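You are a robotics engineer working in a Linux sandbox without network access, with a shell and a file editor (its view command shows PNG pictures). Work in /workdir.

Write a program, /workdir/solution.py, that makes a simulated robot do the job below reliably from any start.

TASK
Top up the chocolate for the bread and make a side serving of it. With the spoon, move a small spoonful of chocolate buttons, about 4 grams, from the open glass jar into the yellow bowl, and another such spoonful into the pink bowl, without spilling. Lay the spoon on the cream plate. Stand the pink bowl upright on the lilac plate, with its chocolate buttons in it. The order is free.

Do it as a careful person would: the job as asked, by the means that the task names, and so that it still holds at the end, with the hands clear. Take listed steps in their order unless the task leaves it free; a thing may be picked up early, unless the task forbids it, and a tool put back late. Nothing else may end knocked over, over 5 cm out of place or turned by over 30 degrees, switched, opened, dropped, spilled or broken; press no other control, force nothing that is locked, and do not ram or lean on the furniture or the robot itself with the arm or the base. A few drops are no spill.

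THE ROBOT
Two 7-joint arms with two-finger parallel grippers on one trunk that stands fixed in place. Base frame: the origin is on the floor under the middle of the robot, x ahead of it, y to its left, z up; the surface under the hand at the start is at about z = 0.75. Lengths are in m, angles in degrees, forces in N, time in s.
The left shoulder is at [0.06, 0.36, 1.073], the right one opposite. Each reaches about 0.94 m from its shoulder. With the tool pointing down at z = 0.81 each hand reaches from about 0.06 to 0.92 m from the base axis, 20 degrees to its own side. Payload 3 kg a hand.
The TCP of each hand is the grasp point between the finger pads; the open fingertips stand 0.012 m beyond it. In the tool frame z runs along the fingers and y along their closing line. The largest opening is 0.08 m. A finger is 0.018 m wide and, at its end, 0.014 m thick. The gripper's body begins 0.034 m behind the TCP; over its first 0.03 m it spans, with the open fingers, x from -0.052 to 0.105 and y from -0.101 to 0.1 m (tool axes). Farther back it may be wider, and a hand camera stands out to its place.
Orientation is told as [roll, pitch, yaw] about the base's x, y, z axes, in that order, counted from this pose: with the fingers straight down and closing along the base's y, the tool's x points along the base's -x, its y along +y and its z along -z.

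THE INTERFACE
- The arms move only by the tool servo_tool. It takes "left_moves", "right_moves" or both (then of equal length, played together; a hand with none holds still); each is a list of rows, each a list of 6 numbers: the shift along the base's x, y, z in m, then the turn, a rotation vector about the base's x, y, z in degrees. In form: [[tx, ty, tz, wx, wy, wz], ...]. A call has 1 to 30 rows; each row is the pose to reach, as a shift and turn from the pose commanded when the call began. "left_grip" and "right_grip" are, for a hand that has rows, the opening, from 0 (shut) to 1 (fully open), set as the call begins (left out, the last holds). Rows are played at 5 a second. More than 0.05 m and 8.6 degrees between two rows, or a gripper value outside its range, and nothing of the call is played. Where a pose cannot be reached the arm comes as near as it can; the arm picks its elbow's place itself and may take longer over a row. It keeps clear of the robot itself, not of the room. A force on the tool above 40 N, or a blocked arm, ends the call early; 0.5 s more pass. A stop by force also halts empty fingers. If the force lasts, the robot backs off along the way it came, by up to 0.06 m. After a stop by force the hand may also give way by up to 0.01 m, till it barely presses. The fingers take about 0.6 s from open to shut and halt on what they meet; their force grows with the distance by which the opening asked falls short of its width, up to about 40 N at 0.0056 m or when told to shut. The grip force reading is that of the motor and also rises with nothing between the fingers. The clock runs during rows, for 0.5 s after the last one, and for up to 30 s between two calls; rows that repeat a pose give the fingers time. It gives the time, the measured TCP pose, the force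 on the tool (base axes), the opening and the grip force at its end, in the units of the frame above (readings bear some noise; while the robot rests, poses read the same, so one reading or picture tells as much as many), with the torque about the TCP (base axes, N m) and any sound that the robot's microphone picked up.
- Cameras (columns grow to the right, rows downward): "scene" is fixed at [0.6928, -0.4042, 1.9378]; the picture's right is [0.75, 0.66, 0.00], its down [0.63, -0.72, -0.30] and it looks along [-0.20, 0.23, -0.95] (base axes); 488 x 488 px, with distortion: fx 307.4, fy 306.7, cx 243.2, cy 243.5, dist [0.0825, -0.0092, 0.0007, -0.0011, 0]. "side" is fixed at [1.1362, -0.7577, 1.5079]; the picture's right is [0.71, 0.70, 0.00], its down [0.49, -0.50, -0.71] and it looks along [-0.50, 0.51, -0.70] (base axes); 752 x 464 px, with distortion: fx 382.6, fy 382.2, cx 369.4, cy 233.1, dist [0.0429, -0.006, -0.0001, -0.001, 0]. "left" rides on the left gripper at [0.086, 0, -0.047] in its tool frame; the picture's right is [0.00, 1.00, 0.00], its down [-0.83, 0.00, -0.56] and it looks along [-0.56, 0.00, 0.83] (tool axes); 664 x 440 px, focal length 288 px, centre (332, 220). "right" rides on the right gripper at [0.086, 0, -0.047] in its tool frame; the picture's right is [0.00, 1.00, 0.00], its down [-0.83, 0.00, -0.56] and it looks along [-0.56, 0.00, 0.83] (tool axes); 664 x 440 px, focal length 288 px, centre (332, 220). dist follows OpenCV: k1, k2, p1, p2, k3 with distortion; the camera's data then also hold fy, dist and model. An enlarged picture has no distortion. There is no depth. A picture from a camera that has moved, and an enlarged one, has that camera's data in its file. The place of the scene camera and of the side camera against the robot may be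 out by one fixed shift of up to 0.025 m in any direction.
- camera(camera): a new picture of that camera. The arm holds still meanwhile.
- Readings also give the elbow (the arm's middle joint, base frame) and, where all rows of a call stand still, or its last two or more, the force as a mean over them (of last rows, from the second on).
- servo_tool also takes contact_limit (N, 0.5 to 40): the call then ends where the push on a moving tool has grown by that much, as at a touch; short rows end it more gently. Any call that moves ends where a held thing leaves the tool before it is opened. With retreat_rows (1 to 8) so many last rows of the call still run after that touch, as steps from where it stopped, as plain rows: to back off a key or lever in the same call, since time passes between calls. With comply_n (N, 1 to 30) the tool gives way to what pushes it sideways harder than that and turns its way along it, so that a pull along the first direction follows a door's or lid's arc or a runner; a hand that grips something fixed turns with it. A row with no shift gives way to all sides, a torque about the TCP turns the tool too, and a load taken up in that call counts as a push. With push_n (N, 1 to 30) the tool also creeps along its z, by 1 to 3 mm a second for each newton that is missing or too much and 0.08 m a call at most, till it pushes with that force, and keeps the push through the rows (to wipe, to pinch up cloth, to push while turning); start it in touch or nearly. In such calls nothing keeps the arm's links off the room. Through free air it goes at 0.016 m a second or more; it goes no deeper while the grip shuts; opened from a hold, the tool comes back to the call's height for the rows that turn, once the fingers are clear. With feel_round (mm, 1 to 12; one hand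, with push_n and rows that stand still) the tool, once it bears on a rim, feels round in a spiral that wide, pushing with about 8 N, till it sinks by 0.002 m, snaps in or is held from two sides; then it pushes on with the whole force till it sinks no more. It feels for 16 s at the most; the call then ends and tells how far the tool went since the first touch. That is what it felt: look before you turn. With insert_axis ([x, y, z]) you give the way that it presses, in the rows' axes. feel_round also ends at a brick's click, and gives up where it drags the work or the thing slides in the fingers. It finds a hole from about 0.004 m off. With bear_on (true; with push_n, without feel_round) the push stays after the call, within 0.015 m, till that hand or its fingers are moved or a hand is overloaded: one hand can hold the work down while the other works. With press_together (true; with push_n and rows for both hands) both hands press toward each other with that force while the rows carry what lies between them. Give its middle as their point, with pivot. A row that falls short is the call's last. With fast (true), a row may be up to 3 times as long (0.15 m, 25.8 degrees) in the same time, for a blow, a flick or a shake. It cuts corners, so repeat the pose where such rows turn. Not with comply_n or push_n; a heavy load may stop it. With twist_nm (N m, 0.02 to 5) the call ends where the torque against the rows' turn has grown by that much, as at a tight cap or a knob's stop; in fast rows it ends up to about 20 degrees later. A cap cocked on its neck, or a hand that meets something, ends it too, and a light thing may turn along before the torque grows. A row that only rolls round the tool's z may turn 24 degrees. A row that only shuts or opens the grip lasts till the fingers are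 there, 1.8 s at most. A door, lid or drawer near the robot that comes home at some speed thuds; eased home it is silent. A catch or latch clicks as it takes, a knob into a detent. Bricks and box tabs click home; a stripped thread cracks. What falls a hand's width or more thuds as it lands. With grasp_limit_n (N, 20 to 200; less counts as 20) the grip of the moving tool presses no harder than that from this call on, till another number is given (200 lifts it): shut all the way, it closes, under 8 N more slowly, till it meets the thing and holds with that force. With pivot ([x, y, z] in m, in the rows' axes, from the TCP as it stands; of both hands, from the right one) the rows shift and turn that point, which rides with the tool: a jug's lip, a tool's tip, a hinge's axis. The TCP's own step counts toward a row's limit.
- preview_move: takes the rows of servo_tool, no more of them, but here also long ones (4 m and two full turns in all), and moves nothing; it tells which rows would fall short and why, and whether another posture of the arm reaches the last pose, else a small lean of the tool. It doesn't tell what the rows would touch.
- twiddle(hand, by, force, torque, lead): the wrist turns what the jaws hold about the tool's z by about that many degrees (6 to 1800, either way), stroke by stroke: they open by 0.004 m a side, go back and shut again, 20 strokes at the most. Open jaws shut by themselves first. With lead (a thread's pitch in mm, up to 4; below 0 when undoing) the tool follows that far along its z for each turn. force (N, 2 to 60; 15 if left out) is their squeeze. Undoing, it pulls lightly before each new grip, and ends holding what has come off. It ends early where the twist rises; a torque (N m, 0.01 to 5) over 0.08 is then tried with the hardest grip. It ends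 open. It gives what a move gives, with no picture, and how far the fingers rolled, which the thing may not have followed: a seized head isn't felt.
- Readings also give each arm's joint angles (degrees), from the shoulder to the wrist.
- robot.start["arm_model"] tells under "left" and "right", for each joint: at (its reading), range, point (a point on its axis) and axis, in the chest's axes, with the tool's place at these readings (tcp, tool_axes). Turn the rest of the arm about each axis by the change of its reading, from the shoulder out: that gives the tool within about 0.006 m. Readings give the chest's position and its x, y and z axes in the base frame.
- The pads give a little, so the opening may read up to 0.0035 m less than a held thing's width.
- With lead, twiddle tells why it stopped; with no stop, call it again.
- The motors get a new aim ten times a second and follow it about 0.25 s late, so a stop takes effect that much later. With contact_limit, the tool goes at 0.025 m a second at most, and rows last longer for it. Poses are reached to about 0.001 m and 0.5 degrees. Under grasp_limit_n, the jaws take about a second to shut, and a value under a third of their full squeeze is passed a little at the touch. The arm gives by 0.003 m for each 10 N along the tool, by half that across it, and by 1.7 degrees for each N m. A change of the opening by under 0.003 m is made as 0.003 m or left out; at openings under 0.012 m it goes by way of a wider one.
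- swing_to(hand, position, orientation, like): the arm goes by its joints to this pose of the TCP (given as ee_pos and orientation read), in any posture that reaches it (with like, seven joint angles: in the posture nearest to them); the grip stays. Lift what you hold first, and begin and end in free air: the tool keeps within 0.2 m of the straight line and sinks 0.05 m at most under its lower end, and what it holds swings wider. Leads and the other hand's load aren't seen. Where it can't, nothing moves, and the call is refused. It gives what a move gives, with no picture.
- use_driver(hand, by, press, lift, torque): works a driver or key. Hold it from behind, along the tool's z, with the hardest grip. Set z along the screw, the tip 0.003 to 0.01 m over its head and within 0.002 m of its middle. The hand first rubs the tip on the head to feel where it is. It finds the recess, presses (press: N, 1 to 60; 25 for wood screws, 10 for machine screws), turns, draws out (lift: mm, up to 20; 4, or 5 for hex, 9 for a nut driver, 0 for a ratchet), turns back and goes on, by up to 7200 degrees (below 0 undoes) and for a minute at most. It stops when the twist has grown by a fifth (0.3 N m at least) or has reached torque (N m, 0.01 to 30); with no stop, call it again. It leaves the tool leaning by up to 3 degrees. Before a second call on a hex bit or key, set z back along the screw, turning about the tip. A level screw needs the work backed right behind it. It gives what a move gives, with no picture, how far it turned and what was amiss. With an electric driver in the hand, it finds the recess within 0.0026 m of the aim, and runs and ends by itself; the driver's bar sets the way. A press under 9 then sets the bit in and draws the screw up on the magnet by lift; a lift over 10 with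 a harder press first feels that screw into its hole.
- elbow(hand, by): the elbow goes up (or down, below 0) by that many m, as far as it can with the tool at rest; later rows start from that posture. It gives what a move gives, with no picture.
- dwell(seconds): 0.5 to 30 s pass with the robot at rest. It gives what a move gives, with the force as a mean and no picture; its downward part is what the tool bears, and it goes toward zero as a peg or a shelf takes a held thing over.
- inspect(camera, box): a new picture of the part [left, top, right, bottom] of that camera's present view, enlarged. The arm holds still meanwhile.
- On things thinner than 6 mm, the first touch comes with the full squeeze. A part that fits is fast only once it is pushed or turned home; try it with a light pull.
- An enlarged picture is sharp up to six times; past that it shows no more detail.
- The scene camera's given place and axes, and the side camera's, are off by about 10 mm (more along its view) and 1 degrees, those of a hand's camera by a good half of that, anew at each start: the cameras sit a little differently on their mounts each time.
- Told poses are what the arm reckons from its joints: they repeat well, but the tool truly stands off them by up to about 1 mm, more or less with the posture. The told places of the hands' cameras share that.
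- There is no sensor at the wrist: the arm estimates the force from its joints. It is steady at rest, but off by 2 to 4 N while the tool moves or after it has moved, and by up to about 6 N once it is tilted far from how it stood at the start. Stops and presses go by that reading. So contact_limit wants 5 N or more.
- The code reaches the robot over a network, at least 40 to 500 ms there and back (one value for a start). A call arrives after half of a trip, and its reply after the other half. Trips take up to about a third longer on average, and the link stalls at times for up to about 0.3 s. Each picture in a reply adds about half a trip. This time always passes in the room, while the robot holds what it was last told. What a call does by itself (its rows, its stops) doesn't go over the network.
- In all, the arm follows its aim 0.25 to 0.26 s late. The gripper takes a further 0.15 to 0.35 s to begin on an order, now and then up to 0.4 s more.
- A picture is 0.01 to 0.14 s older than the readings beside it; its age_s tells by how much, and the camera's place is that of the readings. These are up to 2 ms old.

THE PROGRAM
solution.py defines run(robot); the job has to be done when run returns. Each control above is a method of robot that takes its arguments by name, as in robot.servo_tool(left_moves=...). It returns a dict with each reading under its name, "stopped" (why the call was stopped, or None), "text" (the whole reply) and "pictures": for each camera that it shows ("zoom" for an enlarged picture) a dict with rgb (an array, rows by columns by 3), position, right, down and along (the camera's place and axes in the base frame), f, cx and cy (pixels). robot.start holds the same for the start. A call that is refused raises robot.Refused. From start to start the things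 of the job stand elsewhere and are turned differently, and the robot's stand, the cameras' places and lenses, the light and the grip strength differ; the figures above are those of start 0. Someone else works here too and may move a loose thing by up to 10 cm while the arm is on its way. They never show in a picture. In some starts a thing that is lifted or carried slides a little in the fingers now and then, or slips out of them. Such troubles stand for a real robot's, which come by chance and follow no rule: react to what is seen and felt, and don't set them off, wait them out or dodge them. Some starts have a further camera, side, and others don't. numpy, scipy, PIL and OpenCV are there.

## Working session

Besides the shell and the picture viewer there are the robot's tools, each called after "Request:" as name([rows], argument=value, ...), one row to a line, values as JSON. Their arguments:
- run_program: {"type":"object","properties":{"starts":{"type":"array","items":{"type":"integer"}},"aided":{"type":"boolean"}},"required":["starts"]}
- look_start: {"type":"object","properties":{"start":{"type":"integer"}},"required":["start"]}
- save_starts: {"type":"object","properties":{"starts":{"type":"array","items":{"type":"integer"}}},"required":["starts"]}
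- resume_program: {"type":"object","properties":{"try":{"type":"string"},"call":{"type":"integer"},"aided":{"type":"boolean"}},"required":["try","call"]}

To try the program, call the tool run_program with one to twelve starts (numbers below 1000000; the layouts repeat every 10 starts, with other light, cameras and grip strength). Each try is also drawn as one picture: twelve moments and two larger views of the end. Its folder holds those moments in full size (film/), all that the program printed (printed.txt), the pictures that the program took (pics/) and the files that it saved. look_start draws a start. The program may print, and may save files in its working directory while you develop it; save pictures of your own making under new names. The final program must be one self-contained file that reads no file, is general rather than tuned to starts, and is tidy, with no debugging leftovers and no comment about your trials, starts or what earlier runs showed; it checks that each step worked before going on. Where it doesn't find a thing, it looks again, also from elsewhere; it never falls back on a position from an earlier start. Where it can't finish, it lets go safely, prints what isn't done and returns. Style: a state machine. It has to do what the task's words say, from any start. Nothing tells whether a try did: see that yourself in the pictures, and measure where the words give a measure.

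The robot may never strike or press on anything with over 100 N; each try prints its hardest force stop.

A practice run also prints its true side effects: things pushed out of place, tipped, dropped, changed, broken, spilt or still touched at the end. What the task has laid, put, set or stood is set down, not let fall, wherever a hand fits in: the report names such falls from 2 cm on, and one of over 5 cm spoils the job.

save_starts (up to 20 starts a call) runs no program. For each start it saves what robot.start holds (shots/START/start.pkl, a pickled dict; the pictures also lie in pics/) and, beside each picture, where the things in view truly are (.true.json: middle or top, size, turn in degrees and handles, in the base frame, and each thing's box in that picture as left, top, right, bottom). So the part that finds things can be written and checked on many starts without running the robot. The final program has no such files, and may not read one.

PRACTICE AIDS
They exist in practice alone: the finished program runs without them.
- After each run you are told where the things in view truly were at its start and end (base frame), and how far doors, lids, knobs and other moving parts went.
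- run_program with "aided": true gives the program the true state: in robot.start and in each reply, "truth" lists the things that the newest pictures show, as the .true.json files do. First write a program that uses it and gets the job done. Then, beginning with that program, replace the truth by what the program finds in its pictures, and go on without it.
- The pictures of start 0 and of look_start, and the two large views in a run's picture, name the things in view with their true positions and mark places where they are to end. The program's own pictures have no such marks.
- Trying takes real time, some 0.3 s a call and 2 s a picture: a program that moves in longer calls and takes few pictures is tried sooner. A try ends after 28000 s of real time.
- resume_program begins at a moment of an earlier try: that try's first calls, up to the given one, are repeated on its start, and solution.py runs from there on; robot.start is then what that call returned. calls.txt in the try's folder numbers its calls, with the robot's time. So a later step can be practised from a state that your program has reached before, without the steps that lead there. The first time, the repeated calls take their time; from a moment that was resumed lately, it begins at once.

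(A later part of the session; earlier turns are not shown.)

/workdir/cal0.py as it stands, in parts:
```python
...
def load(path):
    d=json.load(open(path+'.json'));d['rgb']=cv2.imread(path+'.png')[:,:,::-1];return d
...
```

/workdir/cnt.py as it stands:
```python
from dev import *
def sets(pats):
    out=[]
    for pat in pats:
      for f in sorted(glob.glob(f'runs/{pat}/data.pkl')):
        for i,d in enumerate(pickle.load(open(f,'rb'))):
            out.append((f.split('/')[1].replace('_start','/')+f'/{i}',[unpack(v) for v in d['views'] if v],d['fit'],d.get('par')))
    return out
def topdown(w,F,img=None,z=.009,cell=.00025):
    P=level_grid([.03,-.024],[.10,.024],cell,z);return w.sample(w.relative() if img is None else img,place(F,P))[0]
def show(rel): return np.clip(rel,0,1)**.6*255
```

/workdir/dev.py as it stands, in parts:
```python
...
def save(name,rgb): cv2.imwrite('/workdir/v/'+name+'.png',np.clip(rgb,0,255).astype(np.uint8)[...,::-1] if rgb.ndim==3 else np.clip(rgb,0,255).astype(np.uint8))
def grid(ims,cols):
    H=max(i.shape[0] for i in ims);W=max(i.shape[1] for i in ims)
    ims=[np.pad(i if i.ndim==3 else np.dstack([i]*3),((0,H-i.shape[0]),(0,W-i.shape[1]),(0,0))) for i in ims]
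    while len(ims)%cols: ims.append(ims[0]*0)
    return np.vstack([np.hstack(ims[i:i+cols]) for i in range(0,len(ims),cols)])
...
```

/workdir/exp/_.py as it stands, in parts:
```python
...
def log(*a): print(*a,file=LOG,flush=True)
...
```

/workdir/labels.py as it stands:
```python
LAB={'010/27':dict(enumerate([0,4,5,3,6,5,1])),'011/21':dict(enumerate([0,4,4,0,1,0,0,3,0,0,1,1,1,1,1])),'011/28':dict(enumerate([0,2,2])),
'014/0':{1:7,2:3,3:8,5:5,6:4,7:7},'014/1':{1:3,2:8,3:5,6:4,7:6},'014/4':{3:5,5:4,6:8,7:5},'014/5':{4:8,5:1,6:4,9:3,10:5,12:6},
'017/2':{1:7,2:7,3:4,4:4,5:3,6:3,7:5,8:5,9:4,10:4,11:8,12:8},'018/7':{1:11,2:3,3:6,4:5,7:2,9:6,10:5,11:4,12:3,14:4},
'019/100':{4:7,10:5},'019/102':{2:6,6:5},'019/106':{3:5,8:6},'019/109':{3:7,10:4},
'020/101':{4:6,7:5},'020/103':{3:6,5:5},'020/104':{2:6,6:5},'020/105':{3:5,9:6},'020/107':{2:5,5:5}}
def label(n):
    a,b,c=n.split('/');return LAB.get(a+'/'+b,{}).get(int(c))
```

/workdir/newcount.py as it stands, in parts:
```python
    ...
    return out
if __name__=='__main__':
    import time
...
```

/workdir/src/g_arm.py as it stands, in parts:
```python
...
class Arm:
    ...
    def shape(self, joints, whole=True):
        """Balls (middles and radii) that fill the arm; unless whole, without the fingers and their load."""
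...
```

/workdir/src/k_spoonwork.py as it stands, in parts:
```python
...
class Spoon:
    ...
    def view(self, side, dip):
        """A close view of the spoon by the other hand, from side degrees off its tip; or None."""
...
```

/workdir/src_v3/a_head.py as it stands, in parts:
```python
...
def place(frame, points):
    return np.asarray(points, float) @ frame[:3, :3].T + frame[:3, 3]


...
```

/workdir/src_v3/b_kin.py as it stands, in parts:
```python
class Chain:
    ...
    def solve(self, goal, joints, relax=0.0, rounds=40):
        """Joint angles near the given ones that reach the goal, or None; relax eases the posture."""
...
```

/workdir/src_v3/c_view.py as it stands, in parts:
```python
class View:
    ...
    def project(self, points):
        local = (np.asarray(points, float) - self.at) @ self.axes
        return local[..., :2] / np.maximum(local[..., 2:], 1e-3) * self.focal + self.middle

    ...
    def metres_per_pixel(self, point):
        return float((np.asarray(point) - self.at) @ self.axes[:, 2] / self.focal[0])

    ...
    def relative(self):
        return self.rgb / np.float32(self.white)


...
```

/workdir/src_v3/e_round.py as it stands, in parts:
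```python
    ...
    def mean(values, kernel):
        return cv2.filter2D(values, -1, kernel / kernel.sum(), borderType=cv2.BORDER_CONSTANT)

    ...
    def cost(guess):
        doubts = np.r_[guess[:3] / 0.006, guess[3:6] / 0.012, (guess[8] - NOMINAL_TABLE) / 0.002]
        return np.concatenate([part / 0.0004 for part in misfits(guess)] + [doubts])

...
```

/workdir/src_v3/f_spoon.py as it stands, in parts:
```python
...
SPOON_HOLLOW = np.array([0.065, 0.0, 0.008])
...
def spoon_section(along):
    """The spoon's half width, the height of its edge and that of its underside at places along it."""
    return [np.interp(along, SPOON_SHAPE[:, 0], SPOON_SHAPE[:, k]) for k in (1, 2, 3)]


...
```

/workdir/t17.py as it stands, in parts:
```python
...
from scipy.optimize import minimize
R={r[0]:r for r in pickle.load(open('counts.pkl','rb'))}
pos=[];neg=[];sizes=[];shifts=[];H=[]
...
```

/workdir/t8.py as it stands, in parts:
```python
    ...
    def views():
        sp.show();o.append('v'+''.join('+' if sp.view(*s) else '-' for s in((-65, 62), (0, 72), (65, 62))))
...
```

```bash
cd /workdir && export OMP_NUM_THREADS=1 && cat > src/h_count.py <<'E'


BUTTON_RADIUS, BUTTON_RISE = 0.0051, 0.0026
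BUTTON_COST = 0.22
RIM_SPOTS = np.exp(2j * np.pi * np.arange(24) / 24)
FACE_SPOTS = 0.92 * np.sqrt((np.arange(28) + 0.5) / 28) * np.exp(2.4j * np.arange(28))


def ramp(values, none, full):
    return np.clip((values - none) / (full - none), 0, 1)


def unit(vectors):
    return vectors / np.linalg.norm(vectors, axis=-1, keepdims=True)


def read(image, spots):
    """An image's values at pixels that are given as complex numbers."""
    return cv2.remap(image, spots.real.astype(np.float32), spots.imag.astype(np.float32), cv2.INTER_LINEAR)


def spoon_inside(x, y):
    """The height of the spoon's inner face, and how far the places lie outside its edge."""
    width, edge, under = spoon_section(x)
    return under + (edge - under) * np.minimum((y / (width + 1e-4)) ** 2, 1), np.abs(y) - width


class HeapView:
    """What one view tells of buttons on the spoon. A button is a row of its middle and its axis, in the spoon's frame."""

    def __init__(self, view, spoon):
        self.view, self.spoon = view, spoon
        hollow = place(spoon, SPOON_HOLLOW)
        scale = view.metres_per_pixel(hollow)
        size = 2 * int(0.04 / scale) + 1
        self.corner = np.round(view.project(hollow)) - size // 2
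        patch = cv2.getRectSubPix(view.rgb, (size, size), (self.corner + size // 2).tolist()) / np.float32(view.white)
        red, _, blue = np.moveaxis(np.log(cv2.GaussianBlur(patch, (0, 0), 0.8) + 0.02), -1, 0)
        warmth = red - blue
        # Mirror images in the steel are as brown as the buttons, but lack their sheen.
        brown, dull = ramp(warmth, 0.12, 0.36) * ramp(blue, -0.2, -0.5), ramp(blue, -1.7, -2.4)
        self.colour = np.float32(brown * (2 - 1.6 * dull) - 1)
        slopes = np.array([cv2.Sobel(image, -1, 1, 0) + 1j * cv2.Sobel(image, -1, 0, 1) for image in (blue, warmth)]) / 8
        edges = (slopes ** 2).sum(axis=0) / ((np.abs(slopes) ** 2).sum(axis=0) + 0.06 ** 2)
        self.edges = [cv2.GaussianBlur(np.float32(np.dstack([edges.real, edges.imag])), (0, 0), blur / scale)
                      for blur in (0.0006, 0.00025)]

    def ellipses(self, buttons):
        """The buttons' outlines: middle, direction and length of the short half axis, long half axis, and distance."""
        x, y, distance = ((place(self.spoon, buttons[:, :3]) - self.view.at) @ self.view.axes).T[..., None]
        axis = (buttons[:, 3:] @ self.spoon[:3, :3].T @ self.view.axes).T[..., None]
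        slant, scale = (x + 1j * y) / distance, self.view.focal[0] / distance
        lean = axis[0] + 1j * axis[1] - axis[2] * slant + 1e-9
        short = np.sqrt(BUTTON_RADIUS ** 2 + (BUTTON_RISE ** 2 - BUTTON_RADIUS ** 2) * np.minimum(np.abs(lean), 1) ** 2)
        middle = slant * self.view.focal[0] + complex(*(self.view.middle - self.corner))
        return (np.complex64(middle), np.complex64(lean / np.abs(lean)), np.float32(scale * short),
                np.float32(scale * BUTTON_RADIUS), np.float32(distance))

    def rims(self, ellipses, sharp):
        """Pixels round the outlines, and how much the edges there speak for them."""
        middle, lean, short, long, _ = ellipses
        spots = middle + lean * np.complex64(short * RIM_SPOTS.real + 1j * long * RIM_SPOTS.imag)
        outward = lean * np.complex64(RIM_SPOTS.real + 1j * short / long * RIM_SPOTS.imag)
        fit = (read(self.edges[sharp], spots).view(np.complex64)[..., 0] * outward.conj() / outward).real
        return spots, (fit - 0.25) * np.abs(outward) / len(RIM_SPOTS)

    def judge(self, others, sharp):
        """A function that tells how much more of the view each of some buttons would explain beside the others."""
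        nearest, colour = np.ones_like(self.colour), self.colour.copy()
        their_spots = their_worth = their_distance = np.zeros(0)
        if len(others):
            ellipses = self.ellipses(others)
            spots, worth = self.rims(ellipses, sharp)
            for k in np.argsort(-ellipses[4][:, 0]):
                outline = np.round(np.c_[spots[k].real, spots[k].imag]).astype(np.int32)
                cv2.fillConvexPoly(nearest, outline, float(ellipses[4][k, 0]))
                cv2.fillConvexPoly(colour, outline, 0.0)
            seen = read(nearest, spots) > ellipses[4] - 1e-5
            their_spots, their_worth, their_distance = spots[seen], worth[seen], (ellipses[4] + 0 * worth)[seen]

        def gains(buttons):
            middle, lean, short, long, distance = ellipses = self.ellipses(buttons)
            spots, worth = self.rims(ellipses, sharp)
            face = read(colour, middle + lean * (short * FACE_SPOTS.real + 1j * long * FACE_SPOTS.imag)) * short / long
            theirs = (their_spots - middle) * lean.conj()
            hidden = ((theirs.real / short) ** 2 + (theirs.imag / long) ** 2 < 1) & (their_distance > distance)
            return face.mean(axis=1) + (worth * (read(nearest, spots) > distance)).sum(axis=1) - hidden @ their_worth

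        return gains


class Heap:
    """Counts the buttons on the spoon, by laying out buttons till they explain the colours and edges in all views."""

    def __init__(self, views, spoon):
        self.views, self.random = [HeapView(view, spoon) for view in views], np.random.default_rng(0)
        x, y, over = np.mgrid[40:97:1.5, -19.5:20:1.5, 4:16:1.5] / 1000
        height, outside = spoon_inside(x, y)
        self.places = np.stack([x, y, height + over], -1)[outside < 0]
        self.best = {0: (0.0, np.zeros((0, 6)))}

    def judge(self, others, sharp):
        """A function that gives the worth of further buttons; they may not float, nor reach into the spoon or the others."""
        judges = [view.judge(others, sharp) for view in self.views]

        def gains(buttons):
            height, outside = spoon_inside(*buttons[:, :2].T)
            over = 1000 * (buttons[:, 2] - height)
            faults = 0.002 * np.maximum(over - 7, 0) ** 2 + 0.05 * (np.minimum(over - 4, 0) ** 2 + np.maximum(1000 * outside, 0) ** 2)
            for other in others:
                towards = buttons[:, :3] - other[:3] + 1e-9
                reach = sum(np.sqrt(BUTTON_RADIUS ** 2 + (BUTTON_RISE ** 2 - BUTTON_RADIUS ** 2) * (unit(towards) * axis).sum(axis=1) ** 2)
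                            for axis in (buttons[:, 3:], other[3:]))
                faults += 0.1 * np.maximum(1000 * (reach - np.linalg.norm(towards, axis=1)) - 1.0, 0) ** 2
            return np.mean([judge(buttons) for judge in judges], axis=0) - faults

        return gains

    def polish(self, button, judges):
        """The best button near the given one, and its worth."""
        for step, (sharp, count) in enumerate(((0, 400), (0, 200), (1, 200), (1, 150), (1, 150), (1, 100))):
            spread = np.repeat([0.0012 * 0.65 ** step, 0.5 ** step if step else 2.0], 3)
            tries = button + spread * self.random.standard_normal((count, 6)) * (np.arange(count) > 0)[:, None]
            tries[:, 3:] = unit(tries[:, 3:])
            gains = judges[sharp](tries)
            button = tries[gains.argmax()]
        return gains.max(), button

    def another(self, buttons):
        """The best further button, and its worth."""
        judges, found = [self.judge(buttons, sharp) for sharp in (0, 1)], []
        tries = np.c_[self.places, unit(self.random.standard_normal(self.places.shape))]
        gains = judges[0](tries)
        for _ in range(4):
            button = tries[gains.argmax()]
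            found.append(self.polish(button, judges))
            gains[np.linalg.norm(self.places - button[:3], axis=1) < 0.0035] = -np.inf
        return max(found, key=lambda entry: entry[0])

    def settle(self, buttons, near):
        """Polish the buttons near a place, and keep the layout if it is the best of its size."""
        for k in np.flatnonzero(np.linalg.norm(buttons[:, :3] - near[:3], axis=1) < 0.014):
            judges = [self.judge(np.delete(buttons, k, 0), sharp) for sharp in (0, 1)]
            gain, button = self.polish(buttons[k], judges)
            if gain > judges[1](buttons[k:k + 1])[0]:
                buttons[k] = button
        worth = sum(self.judge(buttons[:k], 1)(buttons[k:k + 1])[0] - BUTTON_COST for k in range(len(buttons)))
        if worth > self.best.get(len(buttons), (-np.inf,))[0]:
            self.best[len(buttons)] = worth, buttons.copy()

    def grow(self, buttons):
        """Add buttons one by one, up to the first that isn't worth its cost."""
        gain = 1.0
        while gain > BUTTON_COST and len(buttons) < 13:
            gain, button = self.another(buttons)
            buttons = np.r_[buttons, [button]]
            self.settle(buttons, button)

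    def count(self):
        """The number of buttons, and by how much it is likelier than any other."""
        self.grow(self.best[0][1])
        for attempt in range(10):
            buttons = max(self.best.values(), key=lambda entry: entry[0])[1]
            if not 0 < len(buttons) < 10:
                break
            worths = [self.judge(np.delete(buttons, k, 0), 1)(buttons[k:k + 1])[0] for k in range(len(buttons))]
            weak = buttons[np.argsort(worths)[attempt // 3 % len(buttons)]]
            rest = buttons[np.argsort(np.linalg.norm(buttons[:, :3] - weak[:3], axis=1))[1 + attempt % 3:]]
            self.settle(rest, weak)
            self.grow(rest)
        (first, count), (second, _) = sorted(((worth, count) for count, (worth, _) in self.best.items()), reverse=True)[:2]
        return count, first - second
E
cat > evalc.py <<'E'
import sys,os
from cnt import *
from labels import label
from multiprocessing import Pool
import time
def variant(edits):
    s=open('src/h_count.py').read()
    for a,b in edits:
        assert a in s,a;s=s.replace(a,b)
    import dev;G=dict(dev.__dict__);exec(s,G);return G
def one(f,edits=(),only=None):
    out=[];G=variant(edits)
    for n,V,F,par in sets([f]):
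        if len(V)==5: V=V[1:4]
        if len(V)<2 or (only and not only(n)): continue
        t=time.process_time();h=G['Heap'](V,F);c,m=h.count();out.append((n,par,c,m,h.best,time.process_time()-t))
    return out
def runs(pats): return [f.split('/')[1] for p in pats for f in sorted(glob.glob(f'runs/{p}/data.pkl'))]
if __name__=='__main__':
    R=sum(Pool(2).map(one,runs(sys.argv[1:]),1),[]);pickle.dump(R,open('counts.pkl','wb'))
    print('; '.join(f"{n} {label(n)}>{c} m{m:.2f}"+(' XX' if label(n) not in(None,c) else '') for n,par,c,m,b,t in R if (label(n) is None and c) or (label(n) is not None and (c!=label(n) or m<.12))))
    print(sum(label(r[0]) is not None for r in R),'time',np.mean([r[5] for r in R]),max(r[5] for r in R))
E
cat > ov.py <<'E'
from cnt import *
from labels import label
R={r[0]:r for r in pickle.load(open('counts.pkl','rb'))}
A={s[0]:s for s in sets(sorted({n.split('/')[0]+'_start'+n.split('/')[1] for n in sys.argv[1:]}))};ims=[];size=270
for n in sys.argv[1:]:
    _,V,F,par=A[n];V=V[1:4] if len(V)==5 else V;c,m,best=R[n][2:5];B=best[c][1];mid=(B[:,:3].max(0)+B[:,:3].min(0))/2 if c else SPOON_HOLLOW
    rad=max(.018,np.ptp(B[:,0])/2+.009) if c else .03
    for i in range(3):
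        if i>=len(V): ims.append(ims[-1]*0);continue
        w=V[i];s=HeapView(w,F);u=w.project(place(F,mid)).astype(int);r=int(rad/w.metres_per_pixel(place(F,mid)));k=size/2/r
        im=np.pad(w.relative(),((r,r),(r,r),(0,0)))[u[1]:u[1]+2*r,u[0]:u[0]+2*r];im=cv2.resize(show(im*1.3),(size,size),interpolation=cv2.INTER_CUBIC)
        if c:
            for j,p in enumerate(s.ellipses(B)[0][:,0]+complex(*s.corner)): cv2.putText(im,str(j+1),(int((p.real-u[0]+r)*k-4),int((p.imag-u[1]+r)*k+4)),0,.4,(0,255,0),1,cv2.LINE_AA)
        if i==0: cv2.putText(im,f'{n} {label(n)}>{c} {m:.2f}',(2,16),0,.55,(255,0,0),2)
        ims.append(im)
save('a',grid(ims,6))
E
time python evalc.py '01[0-9]*' '020*'
```

```text
010/27/1 4>4 m0.03; 010/27/4 6>5 m0.20 XX; 010/27/5 5>4 m0.04 XX; 010/27/6 1>1 m0.11; 014/0/3 8>7 m0.02 XX; 014/0/5 5>4 m0.10 XX; 014/0/7 7>6 m0.07 XX; 014/1/7 6>5 m0.04 XX; 014/4/2 None>9 m0.16; 014/4/6 8>8 m0.06; 014/5/10 5>5 m0.06; 014/5/12 6>5 m0.09 XX; 017/2/1 7>7 m0.03; 017/2/11 8>8 m0.10; 017/2/12 8>8 m0.09; 017/2/13 None>3 m0.13; 017/2/14 None>3 m0.15; 017/2/15 None>2 m0.13; 017/2/16 None>2 m0.09; 018/7/1 11>10 m0.03 XX; 018/7/2 3>3 m0.09; 018/7/3 6>6 m0.11; 018/7/8 None>1 m0.18; 018/7/9 6>6 m0.01; 018/7/13 None>6 m0.19; 019/100/1 None>6 m0.09; 019/100/2 None>7 m0.12; 019/100/3 None>7 m0.06; 019/100/4 7>6 m0.07 XX; 019/100/6 None>3 m0.22; 019/100/7 None>2 m0.37; 019/100/8 None>4 m0.21; 019/100/9 None>7 m0.02; 019/102/1 None>11 m0.00; 019/102/2 6>6 m0.05; 019/102/4 None>1 m0.25; 019/102/5 None>3 m0.21; 019/102/6 5>5 m0.11; 019/106/1 None>8 m0.03; 019/106/2 None>7 m0.00; 019/106/3 5>5 m0.00; 019/106/5 None>3 m0.10; 019/106/6 None>4 m0.01; 019/106/7 None>5 m0.01; 019/106/8 6>4 m0.11 XX; 019/109/1 None>8 m0.01; 019/109/2 None>7 m0.09; 019/109/3 7>6 m0.05 XX; 019/109/5 None>1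 m0.24; 019/109/6 None>2 m0.22; 019/109/7 None>2 m0.27; 019/109/8 None>8 m0.10; 019/109/9 None>4 m0.21; 020/101/1 None>7 m0.06; 020/101/2 None>8 m0.15; 020/101/3 None>3 m0.24; 020/101/6 None>2 m0.23; 020/103/1 None>8 m0.18; 020/103/2 None>7 m0.09; 020/104/1 None>9 m0.02; 020/104/4 None>3 m0.26; 020/104/5 None>4 m0.25; 020/105/1 None>9 m0.06; 020/105/2 None>9 m0.02; 020/105/3 5>6 m0.17 XX; 020/105/5 None>1 m0.21; 020/105/6 None>2 m0.19; 020/105/7 None>3 m0.08; 020/105/8 None>8 m0.20; 020/105/9 6>6 m0.10; 020/107/1 None>10 m0.01; 020/107/4 None>3 m0.14; 020/107/5 5>5 m0.09
86 time 3.0849928526270265 8.412557252999989
real	4m53.936s
user	9m34.841s
sys	0m1.294s
```

```bash
cd /workdir && export OMP_NUM_THREADS=1 && python ov.py 010/27/4 014/0/5 014/1/7 014/5/12 019/106/8 020/105/3 020/101/1 020/101/2 020/103/1 020/103/2 020/105/7 020/105/8
```

```text
(no output)
```

View /workdir/v/a.png

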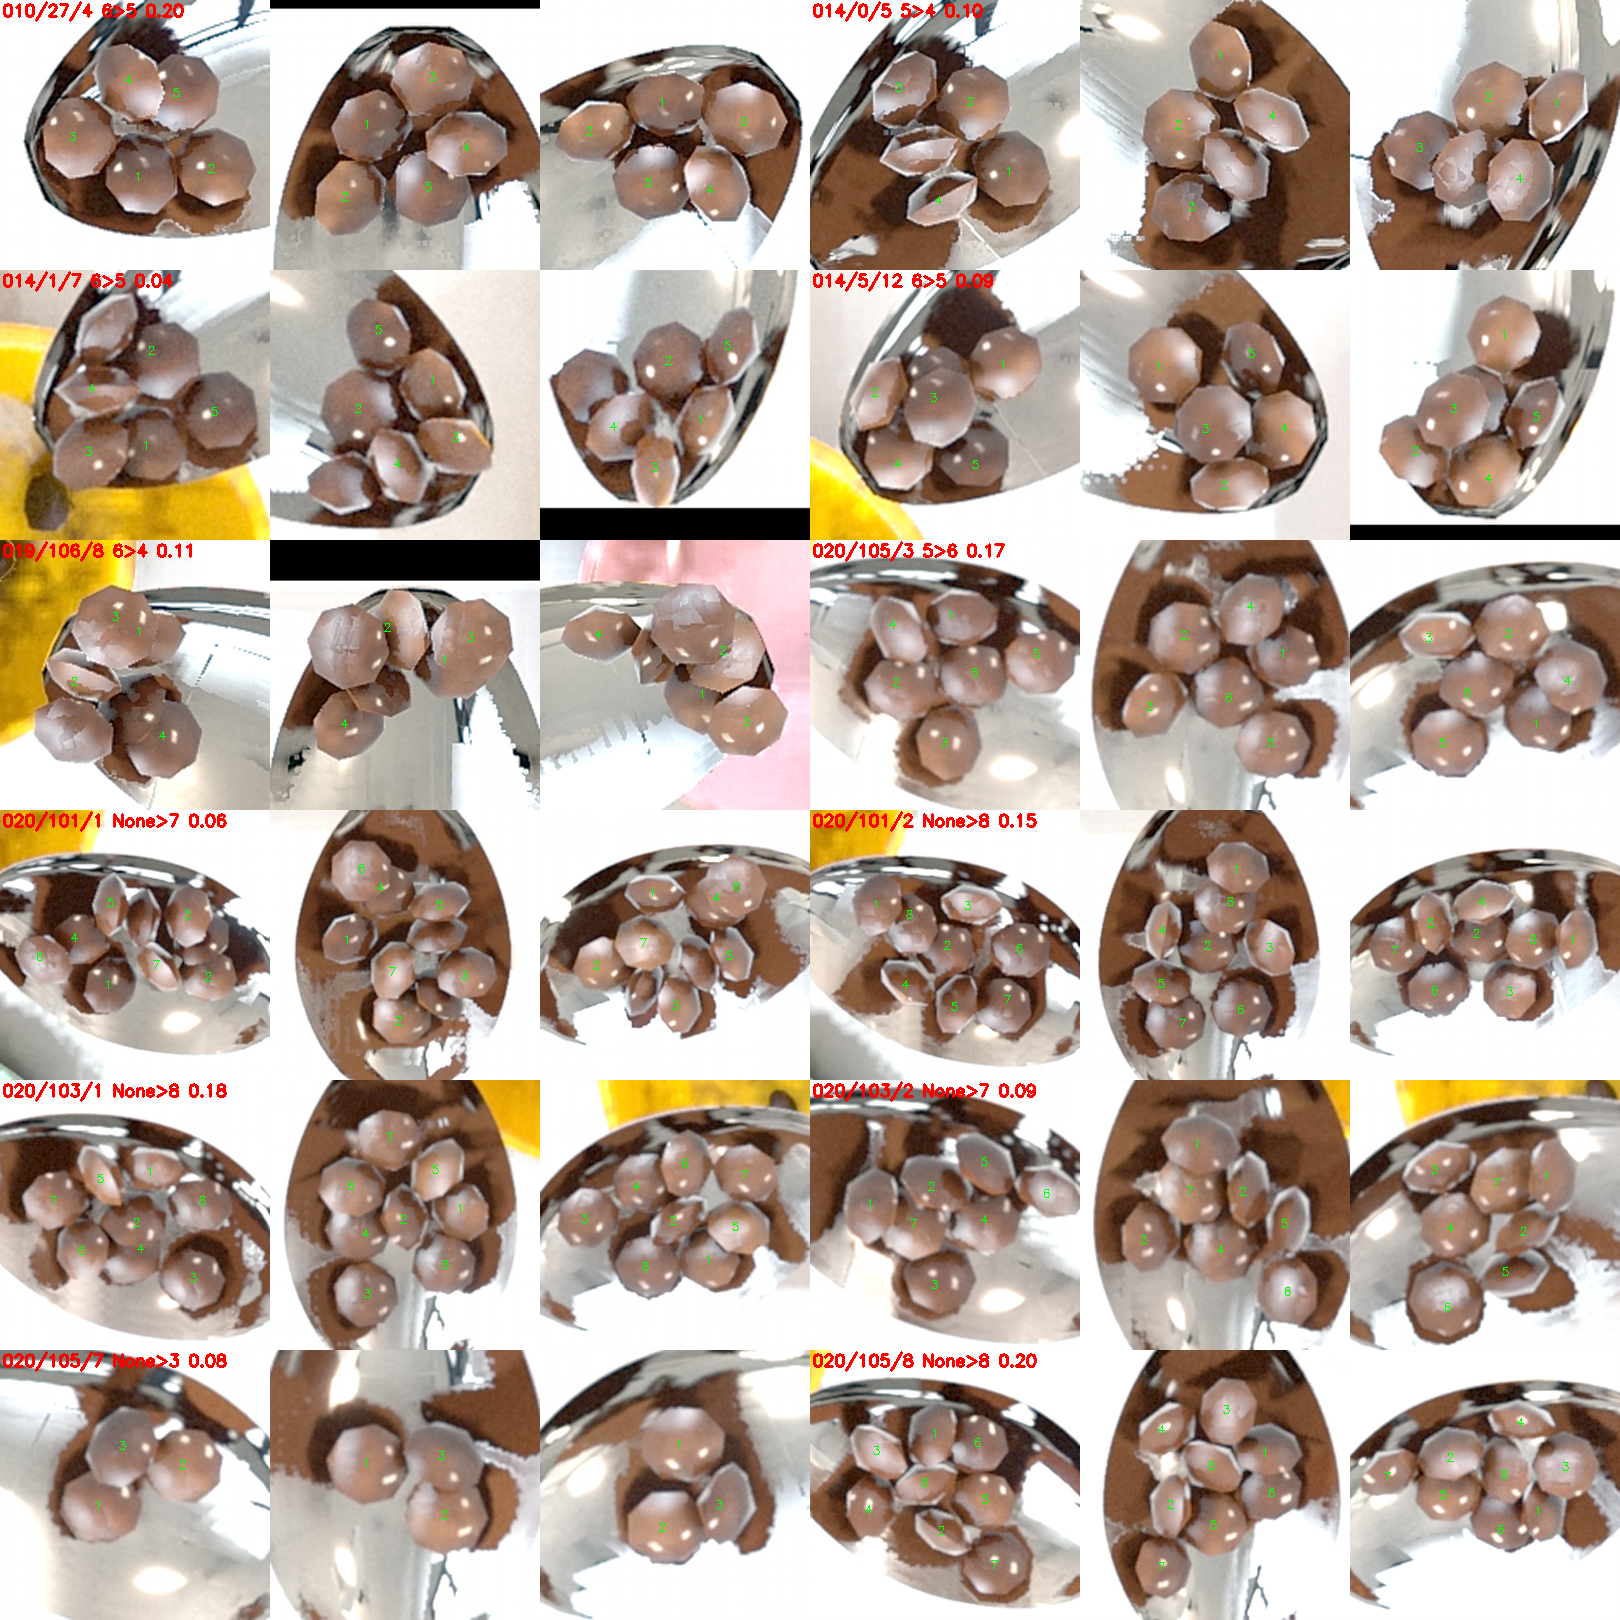

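```bash
cd /workdir && export OMP_NUM_THREADS=1 && cat >> labels.py <<'E'
LAB['010/27'][4]=5;LAB['020/105'].update({3:6,7:3,8:8});LAB['020/101'].update({1:9,2:8});LAB['020/103'].update({1:8,2:7});LAB['017/2'].update({16:2})
E
cat > feat.py <<'E'
from evalc import *
R={r[0]:r for r in pickle.load(open('counts.pkl','rb'))}
def mine(f):
    out=[]
    for n,V,F,par in sets([f]):
        if n not in R: continue
        c,m,best=R[n][2:5];L=label(n)
        if L is None and m>=.12: L=c
        if L is None or L>9: continue
        if len(V)==5: V=V[1:4]
        h=Heap(V,F);B=best[min(L,max(best))][1]
        while len(B)<L:
            g,b=h.another(B);B=np.r_[B,[b]];h.settle(B,b)
        ex=[];P=h.places.copy()
        for k in range(5):
            g,b=h.another(B);ex.append(b);h.places=h.places[np.linalg.norm(h.places-b[:3],axis=1)>.004]
        out.append((n,f,B,np.array(ex)))
    return out
if __name__=='__main__':
    pickle.dump(sum(Pool(2).map(mine,runs(sys.argv[1:]),1),[]),open('mined.pkl','wb'))
E
time python feat.py '01[0-9]*' '020*'
cat > feat2.py <<'E'
from evalc import *
M={m[0]:m for m in pickle.load(open('mined.pkl','rb'))}
def maps(s):
    v=s.view;size=s.colour.shape[0];sc=v.metres_per_pixel(place(s.spoon,SPOON_HOLLOW))
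    patch=cv2.getRectSubPix(v.rgb,(size,size),(s.corner+size//2).tolist())/np.float32(v.white)
    red,green,blue=np.moveaxis(np.log(cv2.GaussianBlur(patch,(0,0),.8)+.02),-1,0);w=red-blue
    brown=ramp(w,.12,.36)*ramp(blue,-.2,-.5);dull=ramp(blue,-1.7,-2.4)
    g={k:(cv2.Sobel(i,-1,1,0)+1j*cv2.Sobel(i,-1,0,1))/8 for k,i in(('b',blue),('w',w),('r',red))}
    A={'area':brown*0+1,'brown':brown,'dull':brown*dull,'rich':brown*ramp(w,.85,1.1),'dark':ramp(red,-1.6,-2.2),'bright':ramp(blue,-.5,-.1),'pale':ramp(w,0,.15)*ramp(blue,-.1,-.4)}
    bl=lambda z,b:(lambda a:a[...,0]+1j*a[...,1])(cv2.GaussianBlur(np.float32(np.dstack([z.real,z.imag])),(0,0),b/sc))
    E={};
    for ks in('bw','b','r','w'):
        for f in(.03,.06,.15):
            E[f'e{ks}{f}']=bl(sum(g[k]**2 for k in ks)/(sum(abs(g[k])**2 for k in ks)+f*f),.00025)
    E['ebw.06wide']=bl(sum(g[k]**2 for k in 'bw')/(sum(abs(g[k])**2 for k in 'bw')+.06**2),.0005)
    S={'s'+k:bl(g[k]/(abs(g[k])+.06),.0002) for k in 'bwr'}
    I={'busy'+k:np.float32(abs(g[k])**2/(abs(g[k])**2+.06**2)) for k in 'bwr'}
    I['lr']=np.float32(red+1);I['lw']=np.float32(w-.5);I['ibrown']=np.float32(brown);I['idull']=np.float32(brown*dull)
    Q={'qbrown':np.float32(brown),'qdull':np.float32(brown*dull),'qwarm':np.float32(w-.5)}
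    return {k:np.float32(a) for k,a in A.items()},E,S,I,Q
def rc(im,z): return read(np.float32(im.real),z)+1j*read(np.float32(im.imag),z)
RS=np.exp(2j*np.pi*np.arange(48)/48);FS=np.sqrt((np.arange(150)+.5)/150)*np.exp(2.4j*np.arange(150))
def total(s,mp,B):
    A,E,S,I,Q=mp;f={}
    if not len(B): return None
    u,m,b,a,d=s.ellipses(B)
    def vis(z):
        w=(z[None]-u[:,None])*m[:,None].conj();ins=((w.real/b[:,None])**2+(w.imag/a[:,None])**2<1)&(d[:,None]<d[None]-1e-7);return ~ins.any(0)
    at=lambda p:u+m*(b*p.real+1j*a*p.imag)
    z=at(FS*.92);W=vis(z)*(b/a)/len(FS)
    for k,im in A.items(): f[k]=(read(im,z)*W).sum()
    core=abs(FS)<.8
    for k,im in I.items(): f[k]=(read(im,z)*W*core).sum()
    z=at(RS);o=m*(RS.real+1j*b/a*RS.imag);W=vis(z)*abs(o)/len(RS);o=o/abs(o);f['len']=W.sum();px=a/5.1
    for k,im in E.items(): f[k]=((rc(im,z)*(o*o).conj()).real*W).sum()
    for k,im in S.items():
        for off in(-.8,0,.5): f[f'{k}{off}']=((rc(im,z+o*px*off)*o.conj()).real*W).sum()
    for k,im in Q.items():
        for off in(-.5,.9): f[f'{k}{off}']=(read(im,z+o*px*off)*W).sum()
    return f
def prior(b,others):
    h,o=spoon_inside(*b[:2]);over=1000*(b[2]-h);f={'high':max(over-7,0)**2/100,'low':min(over-4,0)**2/10,'out':max(1000*o,0)**2/10,'ovl':0.,'flatness':abs(b[5])};gaps=[over-5]
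    for q in others:
        t=b[:3]-q[:3];reach=sum(np.sqrt(BUTTON_RADIUS**2+(BUTTON_RISE**2-BUTTON_RADIUS**2)*(unit(t)@ax)**2) for ax in(b[3:],q[3:]));v=1000*(reach-np.linalg.norm(t));f['ovl']+=max(v-1,0)**2/10;gaps.append(-v)
    f['float']=max(min(gaps),0)/5;return f
def feats(f):
    out=[]
    for n,V,F,par in sets([f]):
        if n not in M: continue
        if len(V)==5: V=V[1:4]
        _,_,B,X=M[n];S=[HeapView(v,F) for v in V];MP=[maps(s) for s in S]
        def T(B):
            t=[total(s,mp,B) for s,mp in zip(S,MP)];return None if t[0] is None else {k:np.mean([x[k] for x in t]) for k in t[0]}
        diff=lambda p,q:p if q is None else {k:p[k]-q[k] for k in p}
        t0=T(B)
        for k in range(len(B)): o=np.delete(B,k,0);out.append((n,1,{**diff(t0,T(o)),**prior(B[k],o)}))
        for x in X: out.append((n,0,{**diff(T(np.r_[B,[x]]),t0),**prior(x,B)}))
    return out
if __name__=='__main__':
    D=sum(Pool(2).map(feats,sorted({m[1] for m in M.values()}),1),[]);pickle.dump(D,open('feats.pkl','wb'));print(len(D))
E
time python feat2.py
cat > lr.py <<'E'
import pickle,numpy as np,sys
from scipy.optimize import minimize
D=pickle.load(open('feats.pkl','rb'));K=list(D[0][2]);X=np.array([[d[2][k] for k in K] for d in D]);y=np.array([d[1] for d in D]);grp=np.unique([d[0][:d[0].rfind('/')] for d in D],return_inverse=True)[1]%5
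def fit(X,y,l=.004):
    X=np.c_[X,np.ones(len(X))];s=2*y-1;w=np.zeros(X.shape[1])
    for _ in range(25):
        p=1/(1+np.exp(np.clip(s*(X@w),-40,40)));g=-(X*(s*p)[:,None]).sum(0)+2*l*w;H=(X*(p*(1-p))[:,None]).T@X+2*l*np.eye(len(w));w-=np.linalg.solve(H,g)
    return w
def cv(ks):
    i=[K.index(k) for k in ks];z=np.zeros(len(y))
    for g in range(5): w=fit(X[grp!=g][:,i],y[grp!=g]);z[grp==g]=X[grp==g][:,i]@w[:-1]+w[-1]
    m=(2*y-1)*z;return np.minimum(np.logaddexp(0,-m),5).sum(),(m<0).sum(),z
base=['area','brown','dull','len','ebw0.06','high','low','out','ovl'] if len(sys.argv)<2 else sys.argv[1].split(',')
cur=X[:,[K.index(k) for k in['area','brown','dull','len','ebw0.06','high','low','out','ovl']]]@[-1,2,-1.6,-.25,1,-.2,-.5,-.5,-1]
print('now',[(t,((cur>t)&(y==0)).sum(),((cur<t)&(y==1)).sum()) for t in(.1,.15,.2)])
for it in range(6):
    l,e,z=cv(base);w=fit(X[:,[K.index(k) for k in base]],y);print(round(l,1),e,dict(zip(base+['1'],w.round(1).tolist())))
    r=sorted((round(cv(base+[k])[0],1),k) for k in K if k not in base);print('   ',[(float(a),b) for a,b in r[:4]]);base=base+[r[0][1]]
print([(D[i][0],int(y[i]),round(float(z[i]),1)) for i in np.argsort((2*y-1)*z)[:14]])
E
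python lr.py
```

```text
1297
now [(0.1, np.int64(6), np.int64(9)), (0.15, np.int64(1), np.int64(13)), (0.2, np.int64(0), np.int64(16))]
54.1 20 {'area': -5.3, 'brown': 28.2, 'dull': -23.8, 'len': -13.3, 'ebw0.06': 25.2, 'high': 0.8, 'low': -10.4, 'out': -0.0, 'ovl': -3.0, '1': -2.5}
    [(44.8, 'float'), (48.3, 'lr'), (50.7, 'busyw'), (51.6, 'busyr')]
44.8 18 {'area': -3.2, 'brown': 27.3, 'dull': -22.7, 'len': -12.0, 'ebw0.06': 25.9, 'high': 2.3, 'low': -9.8, 'out': -0.0, 'ovl': -3.1, 'float': -5.8, '1': -3.5}
    [(41.5, 'lr'), (43.3, 'busyw'), (43.9, 'busyr'), (43.9, 'er0.06')]
41.5 14 {'area': -1.4, 'brown': 24.8, 'dull': -27.8, 'len': -10.6, 'ebw0.06': 25.7, 'high': 2.1, 'low': -9.5, 'out': -0.0, 'ovl': -3.0, 'float': -5.2, 'lr': -9.7, '1': -4.0}
    [(40.0, 'er0.06'), (40.1, 'er0.03'), (40.5, 'idull'), (40.5, 'sb0')]
40.0 15 {'area': -2.3, 'brown': 25.6, 'dull': -27.8, 'len': -11.1, 'ebw0.06': 16.5, 'high': 1.9, 'low': -10.0, 'out': -0.0, 'ovl': -2.9, 'float': -5.9, 'lr': -10.6, 'er0.06': 13.1, '1': -3.9}
    [(38.6, 'idull'), (39.3, 'sw-0.8'), (39.4, 'flatness'), (39.9, 'busyr')]
38.6 13 {'area': -2.1, 'brown': 26.6, 'dull': -21.2, 'len': -11.2, 'ebw0.06': 16.0, 'high': 1.9, 'low': -10.5, 'out': -0.0, 'ovl': -3.0, 'float': -5.9, 'lr': -12.4, 'er0.06': 13.7, 'idull': -12.7, '1': -4.0}
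    [(38.0, 'flatness'), (38.3, 'pale'), (38.3, 'sr-0.8'), (38.3, 'sw-0.8')]
38.0 17 {'area': -0.0, 'brown': 25.6, 'dull': -21.0, 'len': -11.3, 'ebw0.06': 16.4, 'high': 2.6, 'low': -11.1, 'out': -0.0, 'ovl': -3.6, 'float': -6.0, 'lr': -12.4, 'er0.06': 13.3, 'idull': -10.5, 'flatness': 1.7, '1': -5.5}
    [(37.6, 'sr-0.8'), (37.7, 'pale'), (38.0, 'bright'), (38.0, 'ebw0.15')]
[('019/102/2', 0, 6.2), ('019/109/3', 1, -2.9), ('019/106/8', 1, -2.8), ('019/106/8', 1, -1.8), ('014/5/10', 1, -1.3), ('018/7/9', 0, 0.7), ('010/27/5', 1, -0.7), ('019/100/4', 1, -0.7), ('014/0/3', 1, -0.6), ('010/27/5', 1, -0.5), ('019/100/4', 1, -0.4), ('014/5/12', 1, -0.3), ('014/0/5', 1, -0.2), ('020/101/1', 1, -0.2)]
real	0m38.211s
user	1m12.688s
sys	0m0.819s

real	0m21.639s
user	0m40.693s
sys	0m0.986s
```

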